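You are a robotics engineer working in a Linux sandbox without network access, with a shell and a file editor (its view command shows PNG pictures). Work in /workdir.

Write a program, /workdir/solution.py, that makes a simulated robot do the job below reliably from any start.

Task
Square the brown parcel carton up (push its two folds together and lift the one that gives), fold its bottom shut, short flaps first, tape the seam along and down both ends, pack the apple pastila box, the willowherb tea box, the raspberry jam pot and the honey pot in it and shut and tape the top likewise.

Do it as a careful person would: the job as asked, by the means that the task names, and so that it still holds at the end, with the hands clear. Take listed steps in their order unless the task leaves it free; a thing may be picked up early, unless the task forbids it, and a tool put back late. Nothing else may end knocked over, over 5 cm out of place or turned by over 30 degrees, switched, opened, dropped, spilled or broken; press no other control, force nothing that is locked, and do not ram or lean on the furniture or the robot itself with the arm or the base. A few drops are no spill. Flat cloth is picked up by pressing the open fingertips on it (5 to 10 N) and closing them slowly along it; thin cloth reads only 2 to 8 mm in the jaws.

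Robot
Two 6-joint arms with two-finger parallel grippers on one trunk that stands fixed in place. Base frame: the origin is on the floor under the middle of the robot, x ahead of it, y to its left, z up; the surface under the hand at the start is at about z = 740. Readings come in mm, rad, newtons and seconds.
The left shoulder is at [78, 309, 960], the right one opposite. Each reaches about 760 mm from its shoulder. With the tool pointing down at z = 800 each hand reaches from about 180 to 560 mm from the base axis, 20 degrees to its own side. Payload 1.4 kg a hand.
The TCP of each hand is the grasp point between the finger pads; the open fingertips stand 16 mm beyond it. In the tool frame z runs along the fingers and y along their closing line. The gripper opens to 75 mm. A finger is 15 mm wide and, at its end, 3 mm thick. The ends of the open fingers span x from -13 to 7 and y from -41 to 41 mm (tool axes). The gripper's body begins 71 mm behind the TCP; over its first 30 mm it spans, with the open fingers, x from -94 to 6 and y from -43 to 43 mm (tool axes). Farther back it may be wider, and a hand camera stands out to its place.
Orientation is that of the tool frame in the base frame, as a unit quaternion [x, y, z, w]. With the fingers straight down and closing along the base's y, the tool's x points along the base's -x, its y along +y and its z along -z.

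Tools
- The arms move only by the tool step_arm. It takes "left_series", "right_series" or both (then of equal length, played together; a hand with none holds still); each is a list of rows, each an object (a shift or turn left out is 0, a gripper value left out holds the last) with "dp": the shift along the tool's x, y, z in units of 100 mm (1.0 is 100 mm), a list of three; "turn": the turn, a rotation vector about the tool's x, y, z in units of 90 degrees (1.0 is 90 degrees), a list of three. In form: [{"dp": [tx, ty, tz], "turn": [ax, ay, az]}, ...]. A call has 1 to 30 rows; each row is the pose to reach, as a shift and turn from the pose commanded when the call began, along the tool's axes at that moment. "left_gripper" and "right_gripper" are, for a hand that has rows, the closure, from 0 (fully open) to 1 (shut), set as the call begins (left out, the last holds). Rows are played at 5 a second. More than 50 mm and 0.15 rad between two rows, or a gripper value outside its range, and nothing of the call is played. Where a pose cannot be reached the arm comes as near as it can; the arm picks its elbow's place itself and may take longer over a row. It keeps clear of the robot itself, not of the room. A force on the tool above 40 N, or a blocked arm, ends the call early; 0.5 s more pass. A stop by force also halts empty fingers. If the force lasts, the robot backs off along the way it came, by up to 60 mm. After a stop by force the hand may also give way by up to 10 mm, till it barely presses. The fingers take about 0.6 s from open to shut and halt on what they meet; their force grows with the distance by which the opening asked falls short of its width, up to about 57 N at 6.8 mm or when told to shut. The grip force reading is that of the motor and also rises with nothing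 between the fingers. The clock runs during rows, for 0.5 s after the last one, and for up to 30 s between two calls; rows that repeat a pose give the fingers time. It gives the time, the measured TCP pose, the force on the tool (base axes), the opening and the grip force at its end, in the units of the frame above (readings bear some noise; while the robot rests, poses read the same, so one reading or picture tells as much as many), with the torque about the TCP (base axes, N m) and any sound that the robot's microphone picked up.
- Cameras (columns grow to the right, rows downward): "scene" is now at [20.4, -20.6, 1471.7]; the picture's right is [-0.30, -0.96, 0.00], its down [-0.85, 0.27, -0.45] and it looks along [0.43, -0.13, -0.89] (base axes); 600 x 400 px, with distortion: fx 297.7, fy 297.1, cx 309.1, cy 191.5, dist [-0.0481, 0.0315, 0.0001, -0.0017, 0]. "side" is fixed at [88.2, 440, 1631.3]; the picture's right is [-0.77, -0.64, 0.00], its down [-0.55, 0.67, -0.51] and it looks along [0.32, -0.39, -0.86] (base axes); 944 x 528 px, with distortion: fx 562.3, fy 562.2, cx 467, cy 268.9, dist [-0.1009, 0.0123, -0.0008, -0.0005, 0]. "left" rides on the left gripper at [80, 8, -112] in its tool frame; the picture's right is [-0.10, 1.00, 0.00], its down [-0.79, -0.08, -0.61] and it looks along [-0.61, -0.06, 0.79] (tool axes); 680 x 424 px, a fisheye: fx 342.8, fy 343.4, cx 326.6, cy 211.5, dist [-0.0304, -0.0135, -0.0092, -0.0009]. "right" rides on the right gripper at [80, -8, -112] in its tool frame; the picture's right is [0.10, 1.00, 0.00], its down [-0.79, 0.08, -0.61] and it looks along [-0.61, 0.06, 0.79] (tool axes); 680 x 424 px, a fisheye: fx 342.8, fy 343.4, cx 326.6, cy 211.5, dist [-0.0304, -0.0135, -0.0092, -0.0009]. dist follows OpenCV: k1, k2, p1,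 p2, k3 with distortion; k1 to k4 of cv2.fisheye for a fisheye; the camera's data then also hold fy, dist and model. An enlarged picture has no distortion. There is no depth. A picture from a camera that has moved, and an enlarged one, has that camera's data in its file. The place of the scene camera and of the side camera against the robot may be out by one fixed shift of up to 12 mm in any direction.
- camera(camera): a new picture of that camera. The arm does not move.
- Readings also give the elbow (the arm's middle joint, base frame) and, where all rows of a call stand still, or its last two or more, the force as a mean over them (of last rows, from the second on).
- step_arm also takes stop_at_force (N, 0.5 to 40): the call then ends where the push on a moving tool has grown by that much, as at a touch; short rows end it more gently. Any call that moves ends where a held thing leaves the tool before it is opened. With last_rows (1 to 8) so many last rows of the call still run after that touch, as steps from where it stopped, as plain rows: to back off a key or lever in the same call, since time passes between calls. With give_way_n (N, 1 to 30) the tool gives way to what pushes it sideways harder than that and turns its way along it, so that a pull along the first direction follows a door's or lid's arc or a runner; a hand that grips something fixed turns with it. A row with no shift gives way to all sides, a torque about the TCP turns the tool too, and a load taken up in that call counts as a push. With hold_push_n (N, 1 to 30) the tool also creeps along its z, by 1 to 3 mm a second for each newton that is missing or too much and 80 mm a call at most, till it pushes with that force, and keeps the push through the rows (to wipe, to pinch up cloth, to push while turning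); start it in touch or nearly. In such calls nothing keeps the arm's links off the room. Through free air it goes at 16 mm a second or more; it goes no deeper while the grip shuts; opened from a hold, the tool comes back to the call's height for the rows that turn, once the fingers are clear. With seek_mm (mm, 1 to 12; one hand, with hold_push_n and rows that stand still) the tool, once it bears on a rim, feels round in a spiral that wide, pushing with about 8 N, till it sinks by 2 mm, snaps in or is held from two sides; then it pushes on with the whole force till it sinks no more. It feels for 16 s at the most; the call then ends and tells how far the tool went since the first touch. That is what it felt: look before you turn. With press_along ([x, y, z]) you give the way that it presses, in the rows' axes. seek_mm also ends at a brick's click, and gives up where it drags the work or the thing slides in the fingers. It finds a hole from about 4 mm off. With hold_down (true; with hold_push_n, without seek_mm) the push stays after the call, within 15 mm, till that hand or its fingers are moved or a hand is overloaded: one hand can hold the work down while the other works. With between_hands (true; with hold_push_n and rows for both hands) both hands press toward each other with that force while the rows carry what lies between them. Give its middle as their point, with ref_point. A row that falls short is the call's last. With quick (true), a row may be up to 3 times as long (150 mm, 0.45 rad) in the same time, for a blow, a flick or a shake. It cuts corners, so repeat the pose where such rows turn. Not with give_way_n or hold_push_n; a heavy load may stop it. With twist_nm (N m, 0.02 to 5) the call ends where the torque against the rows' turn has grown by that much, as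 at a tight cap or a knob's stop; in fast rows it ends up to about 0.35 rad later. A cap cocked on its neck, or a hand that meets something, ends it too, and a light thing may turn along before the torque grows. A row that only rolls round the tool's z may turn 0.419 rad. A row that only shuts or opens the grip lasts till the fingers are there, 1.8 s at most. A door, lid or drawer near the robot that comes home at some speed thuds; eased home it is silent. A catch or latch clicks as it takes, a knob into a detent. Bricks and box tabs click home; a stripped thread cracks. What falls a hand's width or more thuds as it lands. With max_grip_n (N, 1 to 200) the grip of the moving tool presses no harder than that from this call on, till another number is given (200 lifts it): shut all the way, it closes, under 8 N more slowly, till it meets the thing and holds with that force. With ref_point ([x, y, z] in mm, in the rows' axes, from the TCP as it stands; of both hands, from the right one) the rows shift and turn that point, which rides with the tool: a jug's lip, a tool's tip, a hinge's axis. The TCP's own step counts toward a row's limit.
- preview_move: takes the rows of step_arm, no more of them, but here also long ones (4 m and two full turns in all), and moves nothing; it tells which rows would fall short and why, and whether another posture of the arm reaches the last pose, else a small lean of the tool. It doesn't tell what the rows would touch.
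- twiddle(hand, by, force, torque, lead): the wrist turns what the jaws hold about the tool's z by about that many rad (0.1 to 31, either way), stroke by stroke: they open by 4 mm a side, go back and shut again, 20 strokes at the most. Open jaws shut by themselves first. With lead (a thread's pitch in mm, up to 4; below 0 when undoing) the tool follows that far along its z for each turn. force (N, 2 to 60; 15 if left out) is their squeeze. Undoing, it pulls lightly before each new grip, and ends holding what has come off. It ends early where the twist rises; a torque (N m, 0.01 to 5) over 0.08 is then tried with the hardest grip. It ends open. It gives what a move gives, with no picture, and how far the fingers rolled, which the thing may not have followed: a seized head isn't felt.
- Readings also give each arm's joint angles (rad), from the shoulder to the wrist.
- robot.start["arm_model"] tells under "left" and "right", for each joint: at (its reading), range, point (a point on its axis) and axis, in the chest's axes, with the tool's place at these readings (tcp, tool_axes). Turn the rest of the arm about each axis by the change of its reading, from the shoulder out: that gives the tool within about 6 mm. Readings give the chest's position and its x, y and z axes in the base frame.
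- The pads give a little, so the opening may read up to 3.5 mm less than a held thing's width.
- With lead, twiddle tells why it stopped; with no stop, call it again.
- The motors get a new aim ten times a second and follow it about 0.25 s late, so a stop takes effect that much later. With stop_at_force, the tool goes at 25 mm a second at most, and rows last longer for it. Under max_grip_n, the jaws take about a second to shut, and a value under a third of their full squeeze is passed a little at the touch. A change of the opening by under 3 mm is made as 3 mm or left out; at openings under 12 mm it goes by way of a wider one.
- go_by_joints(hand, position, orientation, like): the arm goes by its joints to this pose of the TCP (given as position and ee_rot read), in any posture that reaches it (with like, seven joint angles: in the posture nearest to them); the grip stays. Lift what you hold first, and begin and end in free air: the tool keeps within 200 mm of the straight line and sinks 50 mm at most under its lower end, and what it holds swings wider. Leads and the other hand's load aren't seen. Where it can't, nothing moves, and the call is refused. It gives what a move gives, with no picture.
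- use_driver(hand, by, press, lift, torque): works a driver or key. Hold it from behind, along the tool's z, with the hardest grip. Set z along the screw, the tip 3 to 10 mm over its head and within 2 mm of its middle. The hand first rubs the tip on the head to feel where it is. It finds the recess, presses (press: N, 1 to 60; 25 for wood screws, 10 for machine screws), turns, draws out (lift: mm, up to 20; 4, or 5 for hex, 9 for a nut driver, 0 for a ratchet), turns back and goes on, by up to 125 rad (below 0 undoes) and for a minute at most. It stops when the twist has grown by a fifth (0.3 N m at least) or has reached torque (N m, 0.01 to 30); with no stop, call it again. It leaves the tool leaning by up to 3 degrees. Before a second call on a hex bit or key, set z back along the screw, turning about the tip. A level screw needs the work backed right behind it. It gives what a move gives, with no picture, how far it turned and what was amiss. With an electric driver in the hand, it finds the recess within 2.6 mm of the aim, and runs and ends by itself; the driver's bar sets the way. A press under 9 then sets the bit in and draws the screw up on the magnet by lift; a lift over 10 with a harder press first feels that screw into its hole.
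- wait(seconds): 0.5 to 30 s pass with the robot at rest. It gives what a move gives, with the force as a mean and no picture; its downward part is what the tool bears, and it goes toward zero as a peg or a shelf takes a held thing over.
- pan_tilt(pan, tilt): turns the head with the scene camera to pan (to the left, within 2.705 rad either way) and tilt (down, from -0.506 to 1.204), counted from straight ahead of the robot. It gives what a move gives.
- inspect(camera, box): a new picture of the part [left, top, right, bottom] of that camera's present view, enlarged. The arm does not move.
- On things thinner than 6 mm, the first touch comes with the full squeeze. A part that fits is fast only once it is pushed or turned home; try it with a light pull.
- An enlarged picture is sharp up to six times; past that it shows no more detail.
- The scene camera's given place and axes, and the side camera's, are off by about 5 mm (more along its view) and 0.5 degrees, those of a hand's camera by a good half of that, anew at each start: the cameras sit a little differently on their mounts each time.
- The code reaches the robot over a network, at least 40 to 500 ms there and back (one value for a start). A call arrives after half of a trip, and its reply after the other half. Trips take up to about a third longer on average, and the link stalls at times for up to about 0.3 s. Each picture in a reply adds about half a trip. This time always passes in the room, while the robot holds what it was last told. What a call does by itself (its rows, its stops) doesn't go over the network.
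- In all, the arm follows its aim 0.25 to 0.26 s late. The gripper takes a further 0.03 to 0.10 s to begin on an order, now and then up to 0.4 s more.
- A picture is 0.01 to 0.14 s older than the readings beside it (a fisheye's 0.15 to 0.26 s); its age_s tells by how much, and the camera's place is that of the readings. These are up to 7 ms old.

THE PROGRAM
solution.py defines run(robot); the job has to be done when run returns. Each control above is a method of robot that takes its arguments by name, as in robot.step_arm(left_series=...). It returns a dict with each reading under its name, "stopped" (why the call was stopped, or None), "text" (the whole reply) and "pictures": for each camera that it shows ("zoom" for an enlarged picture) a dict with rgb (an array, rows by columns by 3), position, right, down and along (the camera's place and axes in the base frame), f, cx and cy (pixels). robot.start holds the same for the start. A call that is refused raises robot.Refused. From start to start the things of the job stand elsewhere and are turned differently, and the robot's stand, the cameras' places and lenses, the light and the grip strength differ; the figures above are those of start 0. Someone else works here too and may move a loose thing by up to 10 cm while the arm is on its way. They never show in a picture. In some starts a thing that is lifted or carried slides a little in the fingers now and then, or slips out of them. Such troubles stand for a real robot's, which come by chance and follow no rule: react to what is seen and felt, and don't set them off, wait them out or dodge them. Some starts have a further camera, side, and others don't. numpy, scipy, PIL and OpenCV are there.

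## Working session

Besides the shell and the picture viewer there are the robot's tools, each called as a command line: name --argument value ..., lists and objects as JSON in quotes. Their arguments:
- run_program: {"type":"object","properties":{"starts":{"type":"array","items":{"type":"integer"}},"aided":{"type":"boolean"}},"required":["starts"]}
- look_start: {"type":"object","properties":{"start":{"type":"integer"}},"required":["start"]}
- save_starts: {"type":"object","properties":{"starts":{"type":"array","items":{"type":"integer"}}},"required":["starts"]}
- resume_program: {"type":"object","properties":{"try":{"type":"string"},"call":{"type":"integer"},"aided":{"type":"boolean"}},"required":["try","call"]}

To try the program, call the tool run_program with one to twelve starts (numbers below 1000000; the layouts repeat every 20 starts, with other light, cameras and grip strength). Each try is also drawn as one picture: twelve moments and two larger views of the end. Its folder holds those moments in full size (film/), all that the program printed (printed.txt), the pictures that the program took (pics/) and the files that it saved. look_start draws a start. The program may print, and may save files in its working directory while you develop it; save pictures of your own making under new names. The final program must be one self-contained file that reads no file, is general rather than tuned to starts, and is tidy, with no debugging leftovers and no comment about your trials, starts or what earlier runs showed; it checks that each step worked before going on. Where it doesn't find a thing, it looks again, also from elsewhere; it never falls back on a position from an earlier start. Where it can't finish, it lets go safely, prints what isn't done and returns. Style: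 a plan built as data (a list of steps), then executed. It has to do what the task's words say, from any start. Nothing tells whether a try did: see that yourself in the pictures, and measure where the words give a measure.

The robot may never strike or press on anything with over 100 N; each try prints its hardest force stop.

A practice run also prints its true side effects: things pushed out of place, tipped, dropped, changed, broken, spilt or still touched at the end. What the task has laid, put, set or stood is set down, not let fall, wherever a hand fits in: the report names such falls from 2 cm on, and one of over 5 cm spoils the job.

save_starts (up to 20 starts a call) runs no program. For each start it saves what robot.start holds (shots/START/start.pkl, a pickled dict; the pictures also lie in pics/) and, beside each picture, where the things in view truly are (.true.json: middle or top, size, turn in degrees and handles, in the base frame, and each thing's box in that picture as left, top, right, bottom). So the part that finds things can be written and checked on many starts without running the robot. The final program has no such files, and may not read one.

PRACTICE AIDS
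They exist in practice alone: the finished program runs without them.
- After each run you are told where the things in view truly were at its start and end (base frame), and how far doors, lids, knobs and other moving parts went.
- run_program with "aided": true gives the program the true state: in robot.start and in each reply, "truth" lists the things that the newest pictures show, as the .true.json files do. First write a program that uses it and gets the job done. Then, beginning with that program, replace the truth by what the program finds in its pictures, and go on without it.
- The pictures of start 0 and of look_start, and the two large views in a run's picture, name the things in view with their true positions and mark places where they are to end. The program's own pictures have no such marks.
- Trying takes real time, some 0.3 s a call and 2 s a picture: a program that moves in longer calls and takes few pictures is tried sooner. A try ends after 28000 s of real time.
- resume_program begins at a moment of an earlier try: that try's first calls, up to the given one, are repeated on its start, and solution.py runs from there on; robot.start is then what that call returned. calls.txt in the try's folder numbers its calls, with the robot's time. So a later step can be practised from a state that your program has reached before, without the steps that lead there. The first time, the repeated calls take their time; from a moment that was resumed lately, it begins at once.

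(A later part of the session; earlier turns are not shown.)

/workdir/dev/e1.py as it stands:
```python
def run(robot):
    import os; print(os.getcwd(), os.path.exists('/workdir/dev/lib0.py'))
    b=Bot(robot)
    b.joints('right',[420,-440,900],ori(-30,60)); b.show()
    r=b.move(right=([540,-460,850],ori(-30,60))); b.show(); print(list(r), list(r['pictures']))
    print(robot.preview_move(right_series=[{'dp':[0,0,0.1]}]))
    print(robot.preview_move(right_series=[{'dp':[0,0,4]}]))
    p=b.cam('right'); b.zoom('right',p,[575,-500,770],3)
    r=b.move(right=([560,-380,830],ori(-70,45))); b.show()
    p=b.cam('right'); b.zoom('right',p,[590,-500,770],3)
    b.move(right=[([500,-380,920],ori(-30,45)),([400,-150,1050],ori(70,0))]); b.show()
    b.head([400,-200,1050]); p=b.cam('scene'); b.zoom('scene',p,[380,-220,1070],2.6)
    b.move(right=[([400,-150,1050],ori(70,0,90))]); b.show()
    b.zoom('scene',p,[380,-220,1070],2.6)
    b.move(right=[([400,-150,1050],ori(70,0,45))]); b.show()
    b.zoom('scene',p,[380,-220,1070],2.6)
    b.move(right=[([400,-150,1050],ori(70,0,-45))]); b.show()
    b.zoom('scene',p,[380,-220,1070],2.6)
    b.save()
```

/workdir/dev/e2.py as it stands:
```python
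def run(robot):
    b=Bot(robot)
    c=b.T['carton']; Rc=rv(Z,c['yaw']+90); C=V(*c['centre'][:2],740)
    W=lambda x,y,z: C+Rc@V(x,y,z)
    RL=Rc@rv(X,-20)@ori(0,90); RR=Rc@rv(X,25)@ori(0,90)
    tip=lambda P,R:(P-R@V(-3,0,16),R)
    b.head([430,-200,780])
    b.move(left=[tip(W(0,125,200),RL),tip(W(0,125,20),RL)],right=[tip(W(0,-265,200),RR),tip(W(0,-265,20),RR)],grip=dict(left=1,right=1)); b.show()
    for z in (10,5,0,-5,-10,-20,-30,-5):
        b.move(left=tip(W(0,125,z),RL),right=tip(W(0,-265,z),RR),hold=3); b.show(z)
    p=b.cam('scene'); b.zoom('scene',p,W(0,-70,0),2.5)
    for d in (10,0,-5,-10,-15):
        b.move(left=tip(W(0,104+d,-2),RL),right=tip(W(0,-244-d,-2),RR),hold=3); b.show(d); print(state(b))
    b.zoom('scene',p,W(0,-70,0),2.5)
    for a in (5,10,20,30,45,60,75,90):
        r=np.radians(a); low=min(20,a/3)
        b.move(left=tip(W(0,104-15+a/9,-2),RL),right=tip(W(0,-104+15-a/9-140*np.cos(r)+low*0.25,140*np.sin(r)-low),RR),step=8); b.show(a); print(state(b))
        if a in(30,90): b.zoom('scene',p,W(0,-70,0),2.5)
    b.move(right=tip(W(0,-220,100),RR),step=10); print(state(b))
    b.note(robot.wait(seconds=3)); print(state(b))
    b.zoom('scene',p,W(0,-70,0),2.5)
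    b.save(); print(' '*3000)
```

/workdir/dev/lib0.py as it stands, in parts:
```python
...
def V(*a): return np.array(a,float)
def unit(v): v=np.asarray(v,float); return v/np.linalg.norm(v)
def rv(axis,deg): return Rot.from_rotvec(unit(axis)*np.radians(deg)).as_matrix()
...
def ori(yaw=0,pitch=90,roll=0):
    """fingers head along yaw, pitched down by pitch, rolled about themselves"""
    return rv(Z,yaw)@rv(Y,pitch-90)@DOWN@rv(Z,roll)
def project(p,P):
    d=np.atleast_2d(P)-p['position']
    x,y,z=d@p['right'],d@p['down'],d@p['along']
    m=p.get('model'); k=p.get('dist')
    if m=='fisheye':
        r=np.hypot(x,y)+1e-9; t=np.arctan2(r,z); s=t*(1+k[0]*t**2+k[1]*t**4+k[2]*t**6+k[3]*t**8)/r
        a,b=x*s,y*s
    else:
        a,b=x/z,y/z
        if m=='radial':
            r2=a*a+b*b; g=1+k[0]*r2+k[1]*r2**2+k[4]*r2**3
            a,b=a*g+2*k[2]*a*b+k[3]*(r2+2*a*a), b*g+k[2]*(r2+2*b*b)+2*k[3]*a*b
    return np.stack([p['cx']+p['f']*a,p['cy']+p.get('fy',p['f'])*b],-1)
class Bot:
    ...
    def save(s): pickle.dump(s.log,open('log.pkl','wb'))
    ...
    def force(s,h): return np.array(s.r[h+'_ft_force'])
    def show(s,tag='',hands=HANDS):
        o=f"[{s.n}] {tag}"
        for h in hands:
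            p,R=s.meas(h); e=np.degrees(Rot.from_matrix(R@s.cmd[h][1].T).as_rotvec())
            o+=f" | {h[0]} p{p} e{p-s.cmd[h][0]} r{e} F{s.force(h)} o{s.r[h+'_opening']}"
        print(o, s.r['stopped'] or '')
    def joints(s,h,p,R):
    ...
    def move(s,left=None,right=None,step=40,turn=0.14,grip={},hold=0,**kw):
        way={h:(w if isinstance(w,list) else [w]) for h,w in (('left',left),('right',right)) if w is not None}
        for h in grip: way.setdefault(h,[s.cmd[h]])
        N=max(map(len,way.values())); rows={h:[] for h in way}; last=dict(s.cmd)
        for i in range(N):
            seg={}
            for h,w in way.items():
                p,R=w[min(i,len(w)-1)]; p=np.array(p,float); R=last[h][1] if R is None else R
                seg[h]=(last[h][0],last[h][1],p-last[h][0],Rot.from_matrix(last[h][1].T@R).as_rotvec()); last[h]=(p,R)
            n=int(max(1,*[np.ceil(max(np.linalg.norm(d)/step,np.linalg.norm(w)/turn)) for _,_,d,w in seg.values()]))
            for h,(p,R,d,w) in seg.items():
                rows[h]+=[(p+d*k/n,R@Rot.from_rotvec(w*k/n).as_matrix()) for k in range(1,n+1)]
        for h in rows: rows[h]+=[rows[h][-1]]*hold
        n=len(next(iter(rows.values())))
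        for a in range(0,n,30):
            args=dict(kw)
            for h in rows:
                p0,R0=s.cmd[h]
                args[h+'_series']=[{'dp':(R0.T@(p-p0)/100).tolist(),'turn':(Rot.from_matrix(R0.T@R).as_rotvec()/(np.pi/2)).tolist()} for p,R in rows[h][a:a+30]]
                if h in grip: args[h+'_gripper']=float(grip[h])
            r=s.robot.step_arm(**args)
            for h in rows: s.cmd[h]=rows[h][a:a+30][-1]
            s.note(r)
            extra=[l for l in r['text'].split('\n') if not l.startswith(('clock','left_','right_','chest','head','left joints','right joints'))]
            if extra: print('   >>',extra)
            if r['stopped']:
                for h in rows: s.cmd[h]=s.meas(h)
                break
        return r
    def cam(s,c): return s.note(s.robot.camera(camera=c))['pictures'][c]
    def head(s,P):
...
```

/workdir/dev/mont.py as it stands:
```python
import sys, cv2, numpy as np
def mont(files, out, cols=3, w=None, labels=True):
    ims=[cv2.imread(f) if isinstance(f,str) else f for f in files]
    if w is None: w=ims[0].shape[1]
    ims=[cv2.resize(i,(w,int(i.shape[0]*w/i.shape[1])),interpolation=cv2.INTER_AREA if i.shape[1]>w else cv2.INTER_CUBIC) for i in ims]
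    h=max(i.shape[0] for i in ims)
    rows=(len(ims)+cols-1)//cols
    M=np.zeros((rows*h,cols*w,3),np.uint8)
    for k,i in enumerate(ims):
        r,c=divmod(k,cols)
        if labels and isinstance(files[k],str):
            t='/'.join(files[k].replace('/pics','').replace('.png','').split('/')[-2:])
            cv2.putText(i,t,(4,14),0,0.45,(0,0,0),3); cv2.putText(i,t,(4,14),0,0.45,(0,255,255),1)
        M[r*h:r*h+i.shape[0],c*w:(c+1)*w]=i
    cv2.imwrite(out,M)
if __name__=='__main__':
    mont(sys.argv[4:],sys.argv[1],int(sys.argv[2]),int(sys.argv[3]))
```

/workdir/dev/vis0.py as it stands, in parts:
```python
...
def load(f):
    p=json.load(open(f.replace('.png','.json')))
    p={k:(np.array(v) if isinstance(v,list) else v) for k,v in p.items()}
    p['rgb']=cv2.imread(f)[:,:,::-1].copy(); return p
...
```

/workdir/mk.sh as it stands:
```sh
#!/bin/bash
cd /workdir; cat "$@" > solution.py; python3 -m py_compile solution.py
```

```bash
cd /workdir; cat > last.sh <<'E'
#!/bin/bash
# usage: last.sh cols width pattern
cd /workdir; d=$(ls -d runs/* | sort | tail -1); echo $d; grep -v '^ *$' $d/printed.txt | cut -c1-${CUT:-260}
f=$(ls $d/pics/*${3:-zoom}*.png 2>/dev/null| grep -v /000_); [ -n "$f" ] && python3 dev/mont.py view/a.png ${1:-3} ${2:-500} $f; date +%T
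E
chmod +x last.sh; ./last.sh 2 600
```

```text
runs/005_start1
   >> ['right hand out of reach, approached as far as the arm can: row 11 (row 11: joint 4 at its end (1 is at the shoulder); short by 10.0 mm and 0.017 rad)']
[2]  | l p[418.9  32.3 958.7] e[-27.1  74.8 183.7] r[ 3.3 -0.7  0. ] F[-4.4  2.5 -2.1] o0.0 | r p[ 418.5 -388.9  958.8] e[-27.5  55.9 184.3] r[-5.2 -0.6 -0.3] F[-0.6  1.   0.3] o0.0 
[3] 10 | l p[419.9  31.9 952.4] e[-26.1  74.4 187.4] r[ 3.3 -0.9  0. ] F[ 0.2 -0.9  0.7] o0.0 | r p[ 419.9 -389.4  951.5] e[-26.1  55.4 187. ] r[-5.3 -1.  -0.2] F[0.3 0.1 0.5] o0.0 
[4] 5 | l p[420.2  32.3 947.7] e[-25.8  74.8 187.7] r[ 3.3 -0.7  0.1] F[0.5 0.1 0.5] o0.0 | r p[ 420.6 -389.7  947.7] e[-25.4  55.1 188.2] r[-5.3 -1.  -0.2] F[-0.9  0.2  0.1] o0.0 
[5] 0 | l p[421.3  32.3 942.8] e[-24.7  74.8 187.8] r[ 3.3 -0.8  0.1] F[ 0.6 -1.1  0.4] o0.0 | r p[ 421.  -389.7  943.4] e[-25.   55.1 188.9] r[-5.3 -1.1 -0.2] F[-0.3 -0.4 -0.2] o0.0 
[6] -5 | l p[420.9  32.9 937.1] e[-25.1  75.4 187.1] r[ 3.4 -0.5  0.2] F[ 0.1 -0.6  0.2] o0.0 | r p[ 421.1 -390.   937.3] e[-24.9  54.8 187.8] r[-5.3 -1.  -0.2] F[-0.3  1.6  1.3] o0.0 
[7] -10 | l p[420.6  33.1 931.1] e[-25.4  75.6 186.1] r[ 3.6 -0.5  0.2] F[0.8 0.1 0.8] o0.0 | r p[ 422.1 -391.   933.8] e[-23.9  53.8 189.3] r[-5.3 -1.  -0.1] F[-0.2  0.   0.9] o0.0 
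[8] -20 | l p[421.   33.1 923. ] e[-25.   75.6 188. ] r[ 3.4 -0.5  0.2] F[-0.8 -0.1  0.7] o0.0 | r p[ 421.5 -391.6  922.9] e[-24.5  53.2 188.4] r[-5.3 -1.  -0.1] F[ 0.4 -0.9  0.4] o0.0 
[9] -30 | l p[421.2  33.  912.6] e[-24.8  75.5 187.6] r[ 3.4 -0.7  0.2] F[-0.6 -0.5  0. ] o0.0 | r p[ 421.3 -392.4  913.1] e[-24.7  52.4 188.6] r[-5.3 -1.  -0.1] F[0.4 0.9 0.5] o0.0 
[10] -5 | l p[421.4  33.  933.9] e[-24.6  75.5 183.9] r[ 3.4 -0.5  0.2] F[-0.8  1.4  0.1] o0.0 | r p[ 418.9 -391.   930.3] e[-27.1  53.8 180.8] r[-5.1 -0.3 -0.1] F[-1.7  0.1 -1. ] o0.0 
[13] 10 | l p[423.2  24.4 938.2] e[-22.8  77.9 185.2] r[ 3.1 -0.9  0. ] F[-2.1  1.6 -0.2] o0.0 | r p[ 421.2 -382.5  931.1] e[-24.8  51.3 178.6] r[-4.9  0.   0. ] F[ 1.9 -0.2  0.4] o0.0 
c[449.0, -173.0, 742.0] yaw-90.0 tilt0 lbf=0 fbf=0 lw=2 bbf=0 bw=178 ltf=0 ftf=0 btf=0
[14] 0 | l p[422.1  14.5 937.3] e[-23.9  78.  184.3] r[ 3.1 -0.7  0. ] F[-3.4  2.1 -1.6] o0.0 | r p[ 420.  -372.   929.3] e[-26.   51.8 176.8] r[-4.9  0.3  0.1] F[ 3.2 -1.4  0.7] o0.0 
c[449.0, -173.0, 742.0] yaw-90.0 tilt0 lbf=0 fbf=0 lw=2 bbf=0 bw=178 ltf=0 ftf=0 btf=0
[15] -5 | l p[422.4   9.4 937.2] e[-23.6  77.9 184.2] r[ 2.9 -0.7  0. ] F[-3.6  1.2 -0.2] o0.0 | r p[ 420.  -367.7  929.5] e[-26.   51.1 177. ] r[-5.   0.3  0.2] F[ 1.8 -0.9  0. ] o0.0 
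c[449.0, -173.0, 742.0] yaw-90.0 tilt0 lbf=0 fbf=0 lw=2 bbf=0 bw=178 ltf=0 ftf=0 btf=0
[16] -10 | l p[422.2   3.6 937.5] e[-23.8  77.1 184.5] r[ 2.8 -0.7 -0.1] F[-2.3  1.6 -0.4] o0.0 | r p[ 419.9 -363.   929.6] e[-26.1  50.8 177.1] r[-5.   0.3  0.2] F[ 1.7 -1.5  0.6] o0.0 
c[449.0, -173.0, 742.0] yaw-90.0 tilt0 lbf=0 fbf=0 lw=2 bbf=0 bw=178 ltf=0 ftf=0 btf=0
[17] -15 | l p[422.5  -1.3 937.9] e[-23.5  77.2 184.9] r[ 2.8 -0.6 -0. ] F[-2.8  1.6 -1.8] o0.0 | r p[ 419.5 -358.   928.7] e[-26.5  50.8 176.2] r[-5.   0.3  0.2] F[ 2.9 -0.6 -0.3] o0.0 
c[449.0, -173.0, 742.0] yaw-90.0 tilt0 lbf=0 fbf=0 lw=2 bbf=0 bw=178 ltf=0 ftf=0 btf=0
[19] 5 | l p[422.5  -1.3 937.9] e[-23.5  76.7 184.9] r[ 2.8 -0.6 -0. ] F[-1.8  1.  -1. ] o0.0 | r p[ 418.3 -356.3  937.3] e[-27.7  52.1 172.3] r[-5.   0.6  0.1] F[-0.8 -0.6 -0.3] o0.0 
c[449.0, -173.0, 742.0] yaw-90.0 tilt0 lbf=0 fbf=0 lw=2 bbf=0 bw=178 ltf=0 ftf=0 btf=0
[20] 10 | l p[422.5  -1.1 938. ] e[-23.5  76.3 185. ] r[ 2.8 -0.7  0. ] F[ 0.  -1.1  0.6] o0.0 | r p[ 418.7 -353.7  948.1] e[-27.3  53.2 172.6] r[-5.   0.6  0.1] F[-0.8 -0.3 -0.8] o0.0 
c[449.0, -173.0, 742.0] yaw-90.0 tilt0 lbf=0 fbf=0 lw=2 bbf=0 bw=178 ltf=0 ftf=0 btf=0
[21] 20 | l p[422.7  -0.6 938. ] e[-23.3  75.7 185. ] r[ 2.8 -0.6  0.1] F[-0.3  0.4 -0.6] o0.0 | r p[ 419.2 -346.3  967.1] e[-26.8  54.6 171.4] r[-5.   0.5 -0. ] F[-2.2  0.2 -2.3] o0.0 
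c[449.0, -173.0, 742.0] yaw-90.0 tilt0 lbf=0 fbf=0 lw=2 bbf=0 bw=178 ltf=0 ftf=0 btf=0
   >> ['right hand out of reach, approached as far as the arm can: row 2 (row 2: joint 4 at its end (1 is at the shoulder); short by 8.0 mm and 0.0 rad)']
[22] 30 | l p[422.8  -0.5 938.1] e[-23.2  74.7 185.1] r[ 2.8 -0.7  0.1] F[1.  0.1 0.1] o0.0 | r p[ 418.5 -342.   971.9] e[-27.5  48.8 157.4] r[-5.   0.6  0.1] F[ 0.3 -0.1 -0.9] o0.0 
c[449.0, -173.0, 742.0] yaw-90.0 tilt0 lbf=0 fbf=0 lw=2 bbf=0 bw=178 ltf=0 ftf=0 btf=0
   >> ['right hand out of reach, approached as far as the arm can: row 3 (row 3: joint 4 at its end (1 is at the shoulder); short by 7.0 mm and 0.0 rad)']
[24] 45 | l p[421.8   0.7 936.1] e[-24.2  74.2 183.1] r[ 3.  -0.3  0.2] F[ 0.8 -0.4 -0.3] o0.0 | r p[ 419.3 -332.5  982.8] e[-26.7  36.5 144.3] r[-5.4 -0.7 -0.4] F[ 2.5 -0.7  0.9] o0.0 
c[449.0, -173.0, 742.0] yaw-90.0 tilt0 lbf=0 fbf=0 lw=2 bbf=0 bw=178 ltf=0 ftf=0 btf=0
[25] 60 | l p[420.8   1.9 934.4] e[-25.2  73.8 181.4] r[3.2 0.  0.2] F[ 1.  -2.   0.7] o0.0 | r p[ 418.8 -301.9  994.1] e[-27.2  38.5 138.4] r[-5.4 -0.5 -0.3] F[ 2.3 -0.8 -0.1] o0.0 
c[449.0, -173.0, 742.0] yaw-90.0 tilt0 lbf=0 fbf=0 lw=2 bbf=0 bw=178 ltf=0 ftf=0 btf=0
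   >> ['right hand out of reach, approached as far as the arm can: row 4 (row 4: joint 4 at its end (1 is at the shoulder); short by 8.0 mm and 0.0 rad)']
[26] 75 | l p[420.1   3.  932.3] e[-25.9  73.2 179.3] r[3.4 0.3 0.2] F[ 2.7 -0.5  0.2] o0.0 | r p[ 418.1 -282.  1000.6] e[-27.9  26.3 130.9] r[-5.2 -0.5 -0.3] F[ 1.3 -0.1  0. ] o0.0 
c[449.0, -173.0, 742.0] yaw-90.0 tilt0 lbf=0 fbf=0 lw=2 bbf=0 bw=178 ltf=0 ftf=0 btf=0
[27] 90 | l p[420.3   3.3 932.3] e[-25.7  71.8 179.3] r[3.4 0.3 0.2] F[ 0.8 -2.   0.5] o0.0 | r p[ 419.1 -246.9 1003.8] e[-26.9  26.9 129.3] r[-5.2 -0.5 -0.3] F[ 1.  -0.4 -0.2] o0.0 
c[449.0, -173.0, 742.0] yaw-90.0 tilt0 lbf=0 fbf=0 lw=2 bbf=0 bw=178 ltf=0 ftf=0 btf=0
   >> ['right hand out of reach, approached as far as the arm can: row 7 (row 7: joint 4 at its end (1 is at the shoulder); short by 9.0 mm and 0.0 rad)']
c[449.0, -173.0, 742.0] yaw-90.0 tilt0 lbf=0 fbf=0 lw=2 bbf=0 bw=178 ltf=0 ftf=0 btf=0
c[449.0, -173.0, 742.0] yaw-90.0 tilt0 lbf=0 fbf=0 lw=2 bbf=0 bw=178 ltf=0 ftf=0 btf=0
08:28:25
```

View /workdir/view/a.png

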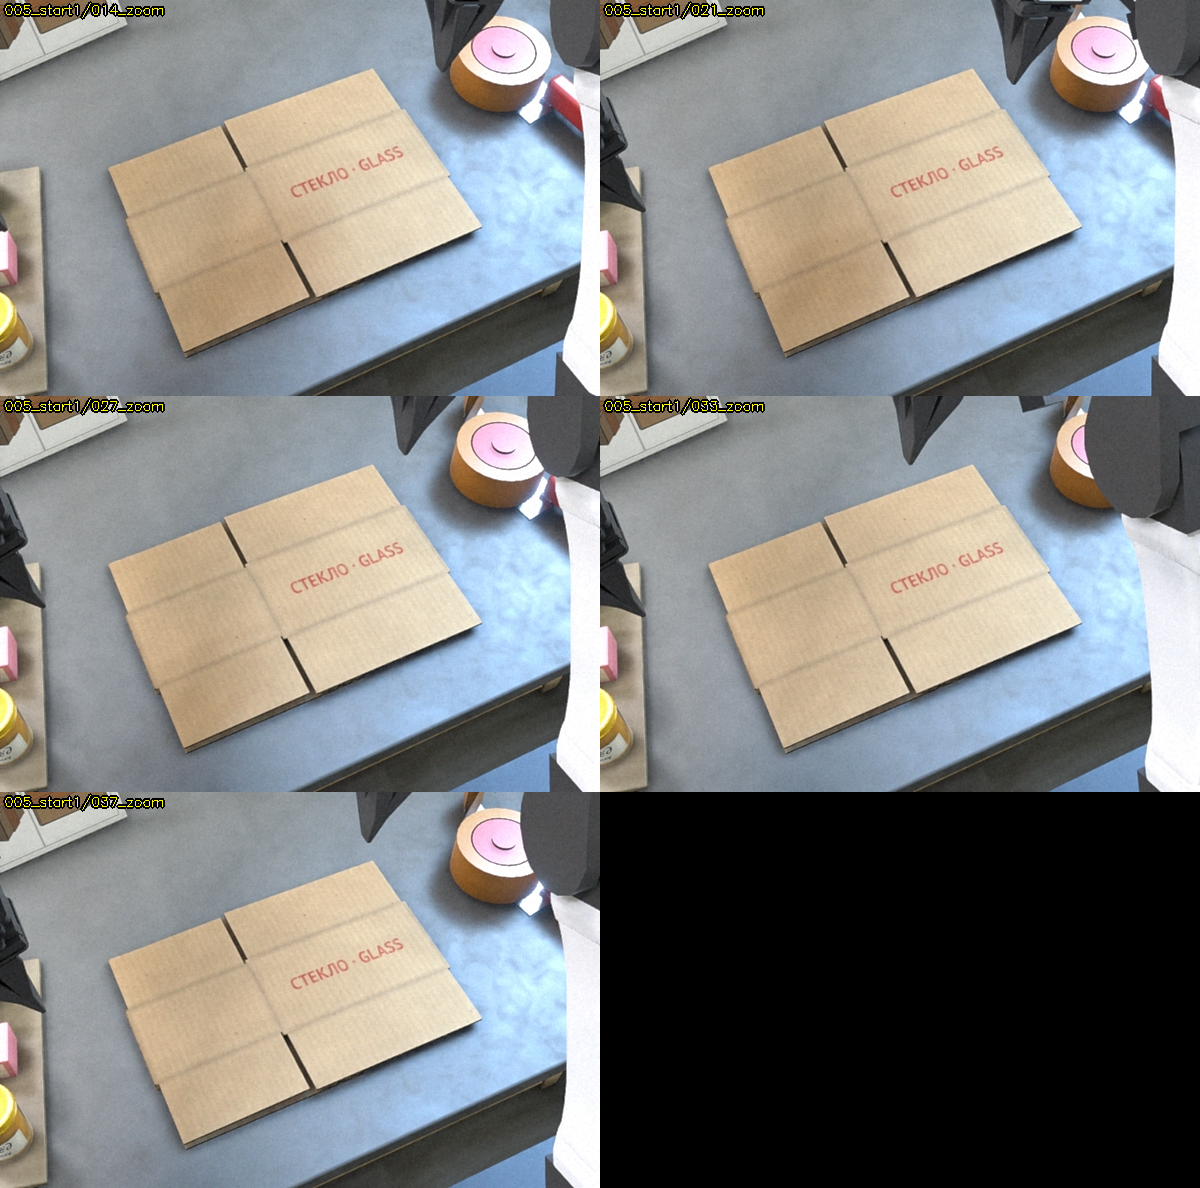

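```bash
cd /workdir && python3 - <<'E'
import pickle
L=pickle.load(open('runs/005_start1/log.pkl','rb'))
for i in (2,22,24,26): print(L[i]['right_joint angles'])
s=open('dev/lib0.py').read()
kin='''
BASE={'left':V(60,300,960),'right':V(60,-300,960)}
LIM=np.array([[-2.583,2.583],[-1.536,2.059],[0.035,3.054],[-1.536,1.536],[0.035,3.107],[-2.059,2.059]])
L1,L2,A2=264.,np.hypot(245,60),np.arctan2(60,245)
def ik(hand,p,R):
    W=np.asarray(p,float)-44*R[:,0]-166.3*R[:,2]-BASE[hand]
    q1=np.arctan2(W[1],W[0]); e=V(np.cos(q1),np.sin(q1),0); n=V(-e[1],e[0],0)
    z=R[:,2]; pitch=np.arctan2(-z[2],z@e)
    q5=np.pi/2-np.arcsin(np.clip(z@n,-1,1))
    x0=-np.cos(pitch)*Z-np.sin(pitch)*e
    q6=np.arctan2(-x0@R[:,1],x0@R[:,0])
    r=np.hypot(W[0],W[1])-20-74*np.cos(pitch); h=W[2]+74*np.sin(pitch)
    D=np.hypot(r,h); c=(L1**2+D**2-L2**2)/(2*L1*D)
    if abs(c)>1 or D>510: return None
    up=np.arctan2(h,r)+np.arccos(c); q2=np.pi/2-up
    fp=A2-np.arctan2(h-L1*np.sin(up),r-L1*np.cos(up))
    return V(q1,q2,fp-q2+np.pi/2,pitch-fp,q5,q6)
def fk(hand,q):
    e=V(np.cos(q[0]),np.sin(q[0]),0); fp=q[1]+q[2]-np.pi/2; pitch=fp+q[3]
    W=BASE[hand]+e*(20+L1*np.sin(q[1])+L2*np.cos(A2-fp)+74*np.cos(pitch))+Z*(L1*np.cos(q[1])+L2*np.sin(A2-fp)-74*np.sin(pitch))
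    R=ori(np.degrees(q[0]),np.degrees(pitch))@rv(X,np.degrees(q[4])-90)@rv(Z,np.degrees(q[5]))
    return W+44*R[:,0]+166.3*R[:,2],R
def margin(hand,p,R):
    q=ik(hand,p,R)
    return -9 if q is None else min((q-LIM[:,0]).min(),(LIM[:,1]-q).min())
def log(*a):
    with open('log.txt','a') as f: print(*a,file=f)
'''
s=s.replace("def project(",kin+"def project(")
s=s.replace("        print(o, s.r","        log(o, s.r").replace("if extra: print(","if extra: log(")
s=s.replace("            if r['stopped']:\n","            if r['stopped'] or 'out of reach' in r['text']:\n")
s=s.replace("        for h in rows: rows[h]+=[rows[h][-1]]*hold\n","""        for h in rows:
            for p,R in rows[h]:
                if margin(h,p,R)<0.0: s.save(); raise Exception(f'reach {h} {p} {ik(h,p,R)}')
            rows[h]+=[rows[h][-1]]*hold
""")
s=s.replace("    def cam(","""    def swing(s,left=None,right=None,**kw):
        goal={h:g for h,g in (('left',left),('right',right)) if g is not None}
        for h,g in goal.items():
            if margin(h,*g)<0: raise Exception(f'reach {h} {g[0]} {ik(h,*g)}')
        Q={h:(ik(h,*s.cmd[h]),ik(h,*g)) for h,g in goal.items()}
        n=int(max(np.abs(b-a).max() for a,b in Q.values())/0.3)+1
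        return s.move(**{h:[fk(h,a+(b-a)*k/n) for k in range(1,n+1)] for h,(a,b) in Q.items()},**kw)
    def cam(""")
s=s.replace("p{p} e{p-s.cmd[h][0]} r{e} F{s.force(h)}","p{I(p)} e{I(p-s.cmd[h][0])} r{I(e)} F{I(s.force(h))}")
s=s.replace("def unit(","def I(v): return '('+','.join(f'{round(float(x))}' for x in v)+')'\ndef unit(")
s=s.replace("""f"c{c['centre']} yaw{c['yaw']} tilt{c['tilt']}\"""","""f"c{I(c['centre'])} yaw{c['yaw']:.0f} t{c['tilt']:.0f}\"""")
open('dev/lib0.py','w').write(s)
s=open('dev/e2.py').read()
s=s.replace("print(state","log(state").replace("; print(' '*3000)","")
s=s.replace("b.move(left=[tip(W(0,125,200),RL),tip(W(0,125,20),RL)],right=[tip(W(0,-265,200),RR),tip(W(0,-265,20),RR)],grip=dict(left=1,right=1))","b.swing(left=tip(W(0,125,150),RL),right=tip(W(0,-265,120),RR),grip=dict(left=1,right=1)); b.move(left=tip(W(0,125,20),RL),right=tip(W(0,-265,20),RR))")
open('dev/e2.py','w').write(s)
import sys; sys.path.insert(0,'dev')
from lib0 import *
np.set_printoptions(precision=3)
print(ik('right',*fk('right',[.3,.5,1.2,.4,1.0,.7])), fk('right',np.delete(L[2]['right_joint angles'],2))[0], L[2]['right_position'])
E
sed -i 's#grep -v .^ \*\$. \$d/printed.txt#cat $d/log.txt#' last.sh; ./mk.sh dev/lib0.py dev/e2.py
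```

```text
[-0.347, 0.663, 0.0, 1.063, 1.524, 1.241, -0.365]
[-0.239, 0.614, 0.0, 1.094, 1.529, 1.234, -0.255]
[-0.218, 0.583, 0.0, 1.094, 1.527, 1.234, -0.225]
[-0.096, 0.539, 0.0, 1.093, 1.534, 1.227, -0.098]
[0.3 0.5 1.2 0.4 1.  0.7] [ 418.743 -388.264  958.889] [418.5, -388.9, 958.8]
```

run_program --starts '[1]' --aided true

```text
start 1: the program crashed; ended at 1 s after 1 calls; force stops 0; side effects: none; picture: runs/006_start1/film.png
truly, at the start (base frame, mm): brown parcel carton middle [449.0, -173.0, 742.0], turned -90.0 degrees; apple pastila box middle [503.0, 98.0, 765.0], turned -104.0 degrees; brown parcel carton inside top [404.0, -173.0, 813.0], turned -90.0 degrees; willowherb tea box middle [584.0, 79.0, 783.0], turned -104.0 degrees; raspberry jam pot middle [428.0, 162.0, 785.0], turned -104.0 degrees; honey pot middle [407.0, 76.0, 785.0], turned -104.0 degrees; brown parcel carton left bottom flap middle [366.0, -143.0, 748.0], turned to 0.0 degrees (shut 90.0, open 0.0); brown parcel carton front bottom flap middle [362.0, -173.0, 742.0], turned to 0.0 degrees (shut 90.0, open 0.0); brown parcel carton left wall middle [449.0, -143.0, 748.0], turned to 2.0 degrees (shut 90.0, open 0.0); brown parcel carton back bottom flap middle [362.0, -313.0, 751.0], turned to 0.0 degrees (shut 90.0, open 0.0); brown parcel carton back wall middle [448.0, -313.0, 751.0], turned to 178.0 degrees (shut 90.0, open 0.0); brown parcel carton left top flap middle [531.0, -143.0, 748.0], turned to 0.0 degrees (shut 90.0, open 0.0); brown parcel carton front top flap middle [535.0, -174.0, 742.0], turned to 0.0 degrees (shut 90.0, open 0.0); brown parcel carton back top flap middle [535.0, -313.0, 751.0], turned to 0.0 degrees (shut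 90.0, open 0.0); parcel goods board middle [495.0, 100.0, 744.0], turned -104.0 degrees
truly, at the end (base frame, mm): brown parcel carton middle [449.0, -173.0, 742.0], turned -90.0 degrees; apple pastila box middle [503.0, 98.0, 765.0], turned -104.0 degrees; brown parcel carton inside top [404.0, -173.0, 813.0], turned -90.0 degrees; willowherb tea box middle [584.0, 79.0, 783.0], turned -104.0 degrees; raspberry jam pot middle [428.0, 162.0, 785.0], turned -104.0 degrees; honey pot middle [407.0, 76.0, 785.0], turned -104.0 degrees; brown parcel carton left bottom flap middle [366.0, -143.0, 748.0], turned to 0.0 degrees (shut 90.0, open 0.0); brown parcel carton front bottom flap middle [362.0, -173.0, 742.0], turned to 0.0 degrees (shut 90.0, open 0.0); brown parcel carton left wall middle [449.0, -143.0, 748.0], turned to 2.0 degrees (shut 90.0, open 0.0); brown parcel carton back bottom flap middle [362.0, -313.0, 751.0], turned to 0.0 degrees (shut 90.0, open 0.0); brown parcel carton back wall middle [448.0, -313.0, 751.0], turned to 178.0 degrees (shut 90.0, open 0.0); brown parcel carton left top flap middle [531.0, -143.0, 748.0], turned to 0.0 degrees (shut 90.0, open 0.0); brown parcel carton front top flap middle [535.0, -174.0, 742.0], turned to 0.0 degrees (shut 90.0, open 0.0); brown parcel carton back top flap middle [535.0, -313.0, 751.0], turned to 0.0 degrees (shut 90.0, open 0.0); parcel goods board middle [495.0, 100.0, 744.0], turned -104.0 degrees
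truly, parts that move: brown parcel carton left bottom flap turns from 90 (shut) to 0 (open) degrees: 0 at the start, 0 to 0 on the way, 0 at the end; brown parcel carton front bottom flap turns from 90 (shut) to 0 (open) degrees: 0 at the start, 0 to 0 on the way, 0 at the end; brown parcel carton left wall turns from 90 (shut) to 0 (open) degrees: 2 at the start, 2 to 2 on the way, 2 at the end; brown parcel carton back bottom flap turns from 90 (shut) to 0 (open) degrees: 0 at the start, 0 to 0 on the way, 0 at the end; brown parcel carton back wall turns from 90 (shut) to 0 (open) degrees: 178 at the start, 178 to 178 on the way, 178 at the end; brown parcel carton left top flap turns from 90 (shut) to 0 (open) degrees: 0 at the start, 0 to 0 on the way, 0 at the end; brown parcel carton front top flap turns from 90 (shut) to 0 (open) degrees: 0 at the start, 0 to 0 on the way, 0 at the end; brown parcel carton back top flap turns from 90 (shut) to 0 (open) degrees: 0 at the start, 0 to 0 on the way, 0 at the end
Traceback (most recent call last):
  File "solution.py", line 138, in run
    b.swing(left=tip(W(0,125,150),RL),right=tip(W(0,-265,120),RR),grip=dict(left=1,right=1)); b.move(left=tip(W(0,125,20),RL),right=tip(W(0,-265,20),RR)); b.show()
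    ~~~~~~~^^^^^^^^^^^^^^^^^^^^^^^^^^^^^^^^^^^^^^^^^^^^^^^^^^^^^^^^^^^^^^^^^^^^^^^^^^^^^^^^^
  File "solution.py", line 113, in swing
    if margin(h,*g)<0: raise Exception(f'reach {h} {g[0]} {ik(h,*g)}')
                       ^^^^^^^^^^^^^^^^^^^^^^^^^^^^^^^^^^^^^^^^^^^^^^^
Exception: reach left [446.  -42.5 905. ] None
```

```bash
cd /workdir && ./last.sh 3 500
```

```text
runs/006_start1
08:29:22cat: runs/006_start1/log.txt: No such file or directory
```

View /workdir/view/a.png

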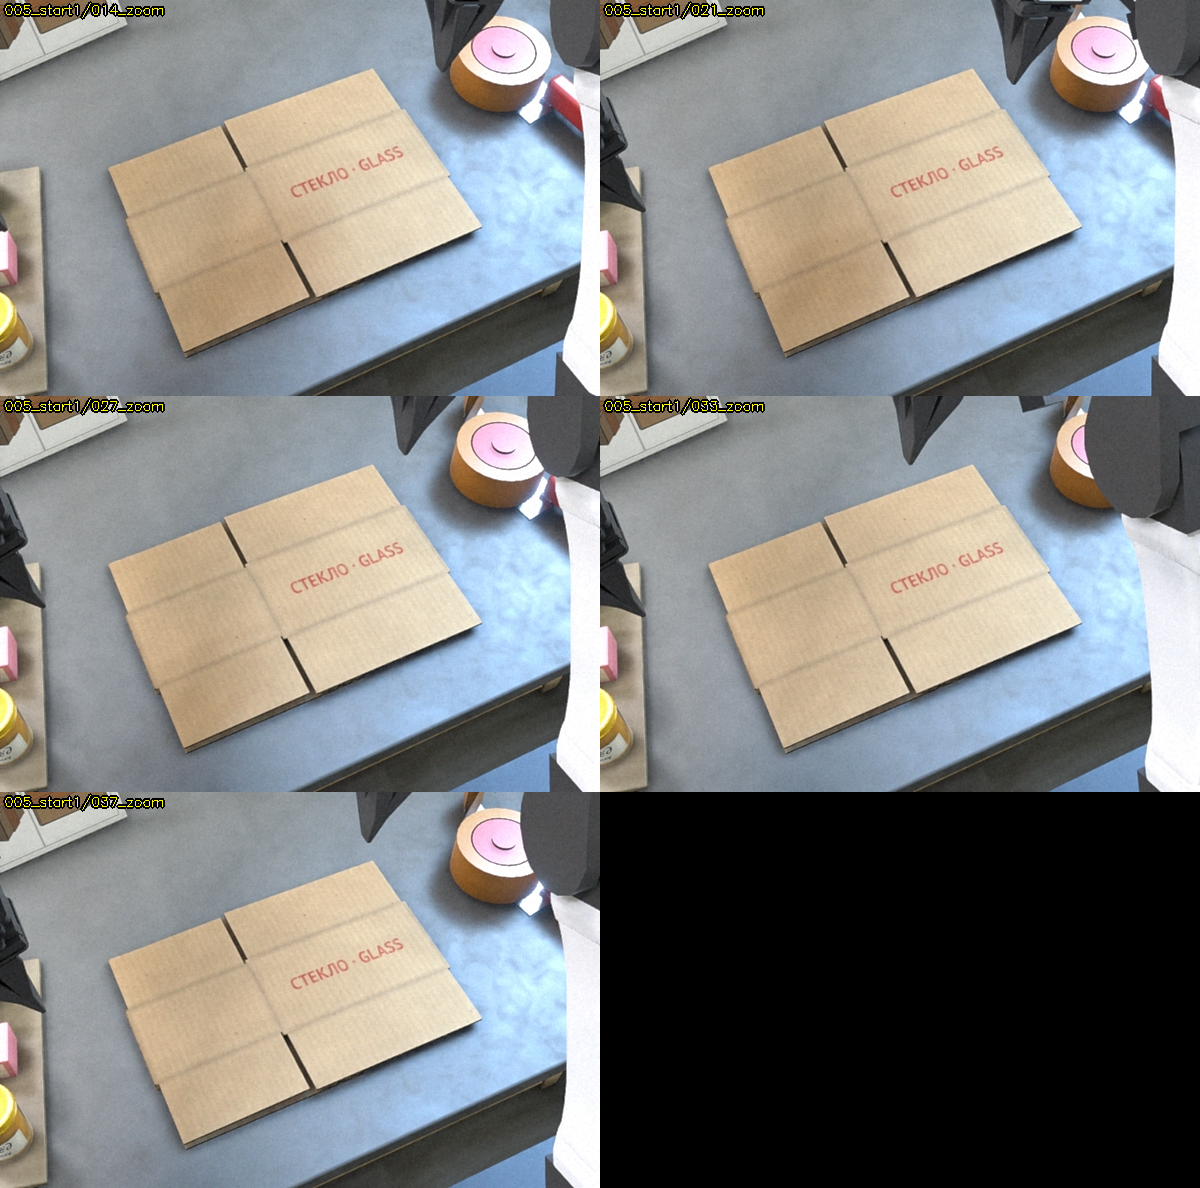

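```bash
cd /workdir && cat > dev/dry.py <<'E'
"""ideal-kinematics dry run: dry.py START  |  dry.py START RUNDIR CALL"""
import sys, os, pickle, runpy, numpy as np, copy
from scipy.spatial.transform import Rotation as Rot
class Mock:
    class Refused(Exception): pass
    dry=True
    def __init__(s,st):
        s.start=st; s.s=dict(st,text='',stopped=None)
    def out(s): return dict(s.s)
    def step_arm(s,**k):
        for h in ('left','right'):
            if h+'_series' in k:
                r=k[h+'_series'][-1]; R=Rot.from_quat(s.s[h+'_ee_rot'])
                s.s[h+'_position']=list(np.array(s.s[h+'_position'])+R.apply(r['dp'])*100)
                s.s[h+'_ee_rot']=list((R*Rot.from_rotvec(np.array(r['turn'])*np.pi/2)).as_quat())
        return s.out()
    def go_by_joints(s,hand,position,orientation,**k):
        s.s[hand+'_position']=position; s.s[hand+'_ee_rot']=orientation; return s.out()
    def __getattr__(s,n): return lambda **k: s.out()
import json,glob
st=pickle.load(open(f'/workdir/shots/{sys.argv[1]}/start.pkl','rb'))
st['truth']=[t for f in glob.glob(f'/workdir/shots/{sys.argv[1]}/pics/*.true.json') for t in json.load(open(f))['things']]
st['truth'].append({'name':'red tape gun','centre':[466,-557,769],'yaw':10,'tilt':0})
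st['pictures']['zoom']=st['pictures']['scene']
if len(sys.argv)>2:
    L=pickle.load(open(glob.glob(f'/workdir/runs/{sys.argv[2]}*/log.pkl')[0],'rb')); e=L[int(sys.argv[3])]
    st=dict(st,**dict(e,truth=st['truth']+e['truth']))
os.makedirs('/tmp/dry',exist_ok=True); os.chdir('/tmp/dry'); open('log.txt','w')
runpy.run_path('/workdir/solution.py')['run'](Mock(st)); print('dry ok')
E
sed -i 's/RL=Rc@rv(X,-20)@ori(0,90); RR=Rc@rv(X,25)@ori(0,90)/RL=Rc@rv(X,-20)@ori(0,78); RR=Rc@rv(X,25)@ori(0,85)/' dev/e2.py; sed -i 's#^cd /workdir; d=#cd /workdir; rm -f view/a.png; d=#' last.sh; ./mk.sh dev/lib0.py dev/e2.py; python3 dev/dry.py 1 2>&1 | tail -1
```

```text
dry ok
```

run_program --starts '[1]' --aided true

```text
start 1: the program ran to its end; ended at 47 s after 32 calls; force stops 0; side effects: parcel right is still touched; parcel left is still touched; picture: runs/007_start1/film.png
truly, at the start (base frame, mm): brown parcel carton middle [449.0, -173.0, 742.0], turned -90.0 degrees; apple pastila box middle [503.0, 98.0, 765.0], turned -104.0 degrees; brown parcel carton inside top [404.0, -173.0, 813.0], turned -90.0 degrees; willowherb tea box middle [584.0, 79.0, 783.0], turned -104.0 degrees; raspberry jam pot middle [428.0, 162.0, 785.0], turned -104.0 degrees; honey pot middle [407.0, 76.0, 785.0], turned -104.0 degrees; brown parcel carton left bottom flap middle [366.0, -143.0, 748.0], turned to 0.0 degrees (shut 90.0, open 0.0); brown parcel carton front bottom flap middle [362.0, -173.0, 742.0], turned to 0.0 degrees (shut 90.0, open 0.0); brown parcel carton left wall middle [449.0, -143.0, 748.0], turned to 2.0 degrees (shut 90.0, open 0.0); brown parcel carton back bottom flap middle [362.0, -313.0, 751.0], turned to 0.0 degrees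 (shut 90.0, open 0.0); brown parcel carton back wall middle [448.0, -313.0, 751.0], turned to 178.0 degrees (shut 90.0, open 0.0); brown parcel carton left top flap middle [531.0, -143.0, 748.0], turned to 0.0 degrees (shut 90.0, open 0.0); brown parcel carton front top flap middle [535.0, -174.0, 742.0], turned to 0.0 degrees (shut 90.0, open 0.0); brown parcel carton back top flap middle [535.0, -313.0, 751.0], turned to 0.0 degrees (shut 90.0, open 0.0); parcel goods board middle [495.0, 100.0, 744.0], turned -104.0 degrees
truly, at the end (base frame, mm): brown parcel carton middle [448.0, -164.0, 770.0], turned -91.0 degrees; apple pastila box middle [503.0, 98.0, 765.0], turned -104.0 degrees; brown parcel carton inside top [404.0, -143.0, 839.0], turned -91.0 degrees; willowherb tea box middle [584.0, 79.0, 783.0], turned -104.0 degrees; raspberry jam pot middle [428.0, 162.0, 785.0], turned -104.0 degrees; honey pot middle [407.0, 76.0, 785.0], turned -104.0 degrees; brown parcel carton left wall middle [449.0, -133.0, 768.0], turned to 2.0 degrees (shut 90.0, open 0.0); brown parcel carton right wall middle [445.0, -326.0, 820.0], turned to 2.0 degrees (shut 90.0, open 0.0); brown parcel carton left bottom flap middle [366.0, -132.0, 768.0], turned to 0.0 degrees (shut 90.0, open 0.0); brown parcel carton back wall middle [446.0, -296.0, 818.0], turned to 178.0 degrees (shut 90.0, open 0.0); brown parcel carton left top flap middle [531.0, -135.0, 768.0], turned to 0.0 degrees (shut 90.0, open 0.0); brown parcel carton right bottom flap middle [362.0, -325.0, 820.0], turned to -0.0 degrees (shut 90.0, open 0.0); brown parcel carton front bottom flap middle [362.0, -162.0, 770.0], turned to 0.0 degrees (shut 90.0, open 0.0); brown parcel carton front top flap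 middle [534.0, -166.0, 770.0], turned to 0.0 degrees (shut 90.0, open 0.0); brown parcel carton back top flap middle [532.0, -297.0, 818.0], turned to 0.0 degrees (shut 90.0, open 0.0); brown parcel carton back bottom flap middle [359.0, -294.0, 818.0], turned to 0.0 degrees (shut 90.0, open 0.0)
truly, parts that move: brown parcel carton left bottom flap turns from 90 (shut) to 0 (open) degrees: 0 at the start, 0 to 0 on the way, 0 at the end; brown parcel carton front bottom flap turns from 90 (shut) to 0 (open) degrees: 0 at the start, 0 to 0 on the way, 0 at the end; brown parcel carton left wall turns from 90 (shut) to 0 (open) degrees: 2 at the start, 2 to 2 on the way, 2 at the end; brown parcel carton back bottom flap turns from 90 (shut) to 0 (open) degrees: 0 at the start, 0 to 0 on the way, 0 at the end; brown parcel carton back wall turns from 90 (shut) to 0 (open) degrees: 178 at the start, 178 to 178 on the way, 178 at the end; brown parcel carton left top flap turns from 90 (shut) to 0 (open) degrees: 0 at the start, 0 to 0 on the way, 0 at the end; brown parcel carton front top flap turns from 90 (shut) to 0 (open) degrees: 0 at the start, 0 to 0 on the way, 0 at the end; brown parcel carton back top flap turns from 90 (shut) to 0 (open) degrees: 0 at the start, 0 to 0 on the way, 0 at the end
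```

```bash
cd /workdir && ./last.sh 3 500
```

```text
runs/007_start1
[3]  | l p(447,-42,783) e(4,0,9) r(0,-1,0) F(0,-1,1) o0.0 | r p(446,-447,781) e(2,-2,7) r(-1,-1,0) F(1,0,1) o0.0 
[4] 10 | l p(447,-42,772) e(4,0,8) r(0,-1,0) F(0,0,0) o0.0 | r p(446,-447,770) e(1,-2,6) r(-1,0,0) F(0,1,1) o0.0 
[5] 5 | l p(447,-43,767) e(5,0,7) r(0,-1,0) F(0,-1,0) o0.0 | r p(447,-447,765) e(2,-2,6) r(-1,0,0) F(0,0,0) o0.0 
[6] 0 | l p(447,-43,762) e(4,0,8) r(0,-1,0) F(0,0,1) o0.0 | r p(447,-447,760) e(2,-2,6) r(-1,0,0) F(0,1,0) o0.0 
[7] -5 | l p(447,-44,757) e(4,-1,8) r(0,-1,0) F(-1,1,1) o0.0 | r p(447,-447,756) e(3,-2,6) r(-1,0,0) F(0,0,0) o0.0 
[8] -10 | l p(447,-44,754) e(4,-1,10) r(0,-1,0) F(0,1,4) o0.0 | r p(448,-447,754) e(3,-3,10) r(-1,0,0) F(-1,0,2) o0.0 
[9] -20 | l p(447,-44,753) e(4,-1,19) r(0,-1,0) F(-3,4,7) o0.0 | r p(448,-448,754) e(3,-3,19) r(-1,-1,0) F(-2,0,5) o0.0 
[10] -30 | l p(447,-44,753) e(4,-2,29) r(-1,0,0) F(-5,4,9) o0.0 | r p(448,-447,753) e(4,-3,29) r(0,-1,-1) F(-2,0,9) o0.0 
[11] -5 | l p(447,-44,754) e(4,-1,5) r(-1,0,0) F(0,2,5) o0.0 | r p(447,-447,755) e(3,-2,6) r(0,-1,0) F(1,-2,5) o0.0 
[14] 10 | l p(446,-52,757) e(3,1,5) r(0,-1,0) F(-1,2,0) o0.0 | r p(448,-445,755) e(3,-12,3) r(-1,-1,-1) F(1,-5,3) o0.0 
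c(449,-173,742) yaw-90 t0 lbf=0 fbf=0 lw=2 bbf=0 bw=178 ltf=0 ftf=0 btf=0
[15] 0 | l p(445,-63,757) e(3,1,5) r(0,-1,0) F(-2,1,1) o0.0 | r p(448,-436,755) e(3,-12,3) r(-2,-1,0) F(2,-3,3) o0.0 
c(449,-173,742) yaw-90 t0 lbf=0 fbf=0 lw=2 bbf=0 bw=178 ltf=0 ftf=0 btf=0
[16] -5 | l p(446,-68,757) e(3,1,5) r(0,0,0) F(-2,3,0) o0.0 | r p(448,-434,756) e(3,-15,3) r(-2,-1,-1) F(0,-4,2) o0.0 
c(449,-174,742) yaw-90 t0 lbf=0 fbf=0 lw=2 bbf=0 bw=178 ltf=0 ftf=0 btf=0
[17] -10 | l p(446,-72,757) e(3,2,5) r(0,0,0) F(-3,2,0) o0.0 | r p(448,-428,755) e(3,-15,3) r(-2,-1,0) F(1,-4,4) o0.0 
c(449,-178,742) yaw-90 t0 lbf=0 fbf=0 lw=2 bbf=0 bw=178 ltf=0 ftf=0 btf=0
[18] -15 | l p(446,-73,757) e(3,6,5) r(0,0,0) F(-3,3,0) o0.0 | r p(448,-426,755) e(3,-18,3) r(-2,-1,0) F(1,-4,3) o0.0 
c(449,-178,742) yaw-90 t0 lbf=0 fbf=0 lw=2 bbf=0 bw=178 ltf=0 ftf=0 btf=0
[20] 5 | l p(446,-73,757) e(3,6,5) r(0,0,0) F(-1,2,2) o0.0 | r p(447,-426,756) e(2,-17,-8) r(-2,-1,0) F(3,-4,-1) o0.0 
c(449,-178,742) yaw-90 t0 lbf=0 fbf=0 lw=2 bbf=0 bw=178 ltf=0 ftf=0 btf=0
[21] 10 | l p(446,-72,757) e(3,5,5) r(0,0,0) F(-1,4,4) o0.0 | r p(448,-425,766) e(3,-18,-9) r(-3,-1,0) F(2,-4,-2) o0.0 
c(449,-178,745) yaw-90 t2 lbf=0 fbf=0 lw=2 bbf=0 bw=178 ltf=0 ftf=0 btf=0
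[22] 20 | l p(446,-72,757) e(3,5,5) r(1,0,0) F(1,3,5) o0.0 | r p(449,-423,786) e(4,-22,-9) r(-3,-2,0) F(1,-5,-1) o0.0 
c(449,-177,751) yaw-90 t5 lbf=0 fbf=0 lw=2 bbf=0 bw=178 ltf=0 ftf=0 btf=0
[23] 30 | l p(445,-70,755) e(2,6,3) r(1,0,0) F(1,1,3) o0.0 | r p(453,-417,806) e(8,-27,-8) r(-4,-3,0) F(2,-5,-1) o0.0 
c(450,-174,756) yaw-89 t8 lbf=0 fbf=0 lw=2 bbf=0 bw=178 ltf=0 ftf=0 btf=0
[25] 45 | l p(445,-70,755) e(3,4,3) r(1,0,0) F(0,3,3) o0.0 | r p(458,-410,833) e(14,-41,-6) r(-7,-4,0) F(3,-10,1) o0.0 
c(452,-173,764) yaw-88 t13 lbf=0 fbf=0 lw=2 bbf=0 bw=178 ltf=0 ftf=0 btf=0
[26] 60 | l p(446,-68,755) e(3,4,3) r(1,0,0) F(4,-1,4) o0.0 | r p(464,-401,853) e(19,-61,-2) r(-11,-6,-1) F(2,-12,2) o0.0 
c(454,-170,770) yaw-87 t16 lbf=0 fbf=0 lw=2 bbf=0 bw=178 ltf=0 ftf=0 btf=0
[27] 75 | l p(446,-64,755) e(3,7,3) r(1,0,0) F(1,3,5) o0.0 | r p(476,-387,871) e(32,-79,2) r(-14,-9,-2) F(3,-16,4) o0.0 
c(458,-164,775) yaw-85 t19 lbf=0 fbf=0 lw=2 bbf=0 bw=178 ltf=0 ftf=0 btf=0
[28] 90 | l p(446,-62,755) e(4,7,3) r(1,1,1) F(2,2,5) o0.0 | r p(493,-375,885) e(48,-101,11) r(-19,-13,-4) F(4,-19,7) o0.0 
c(464,-160,779) yaw-82 t22 lbf=0 fbf=0 lw=2 bbf=0 bw=178 ltf=0 ftf=0 btf=0
c(448,-164,770) yaw-91 t17 lbf=0 fbf=0 lw=2 bbf=0 bw=178 ltf=0 ftf=0 btf=0
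c(448,-164,770) yaw-91 t16 lbf=0 fbf=0 lw=2 bbf=0 bw=178 ltf=0 ftf=0 btf=0
08:31:45
```

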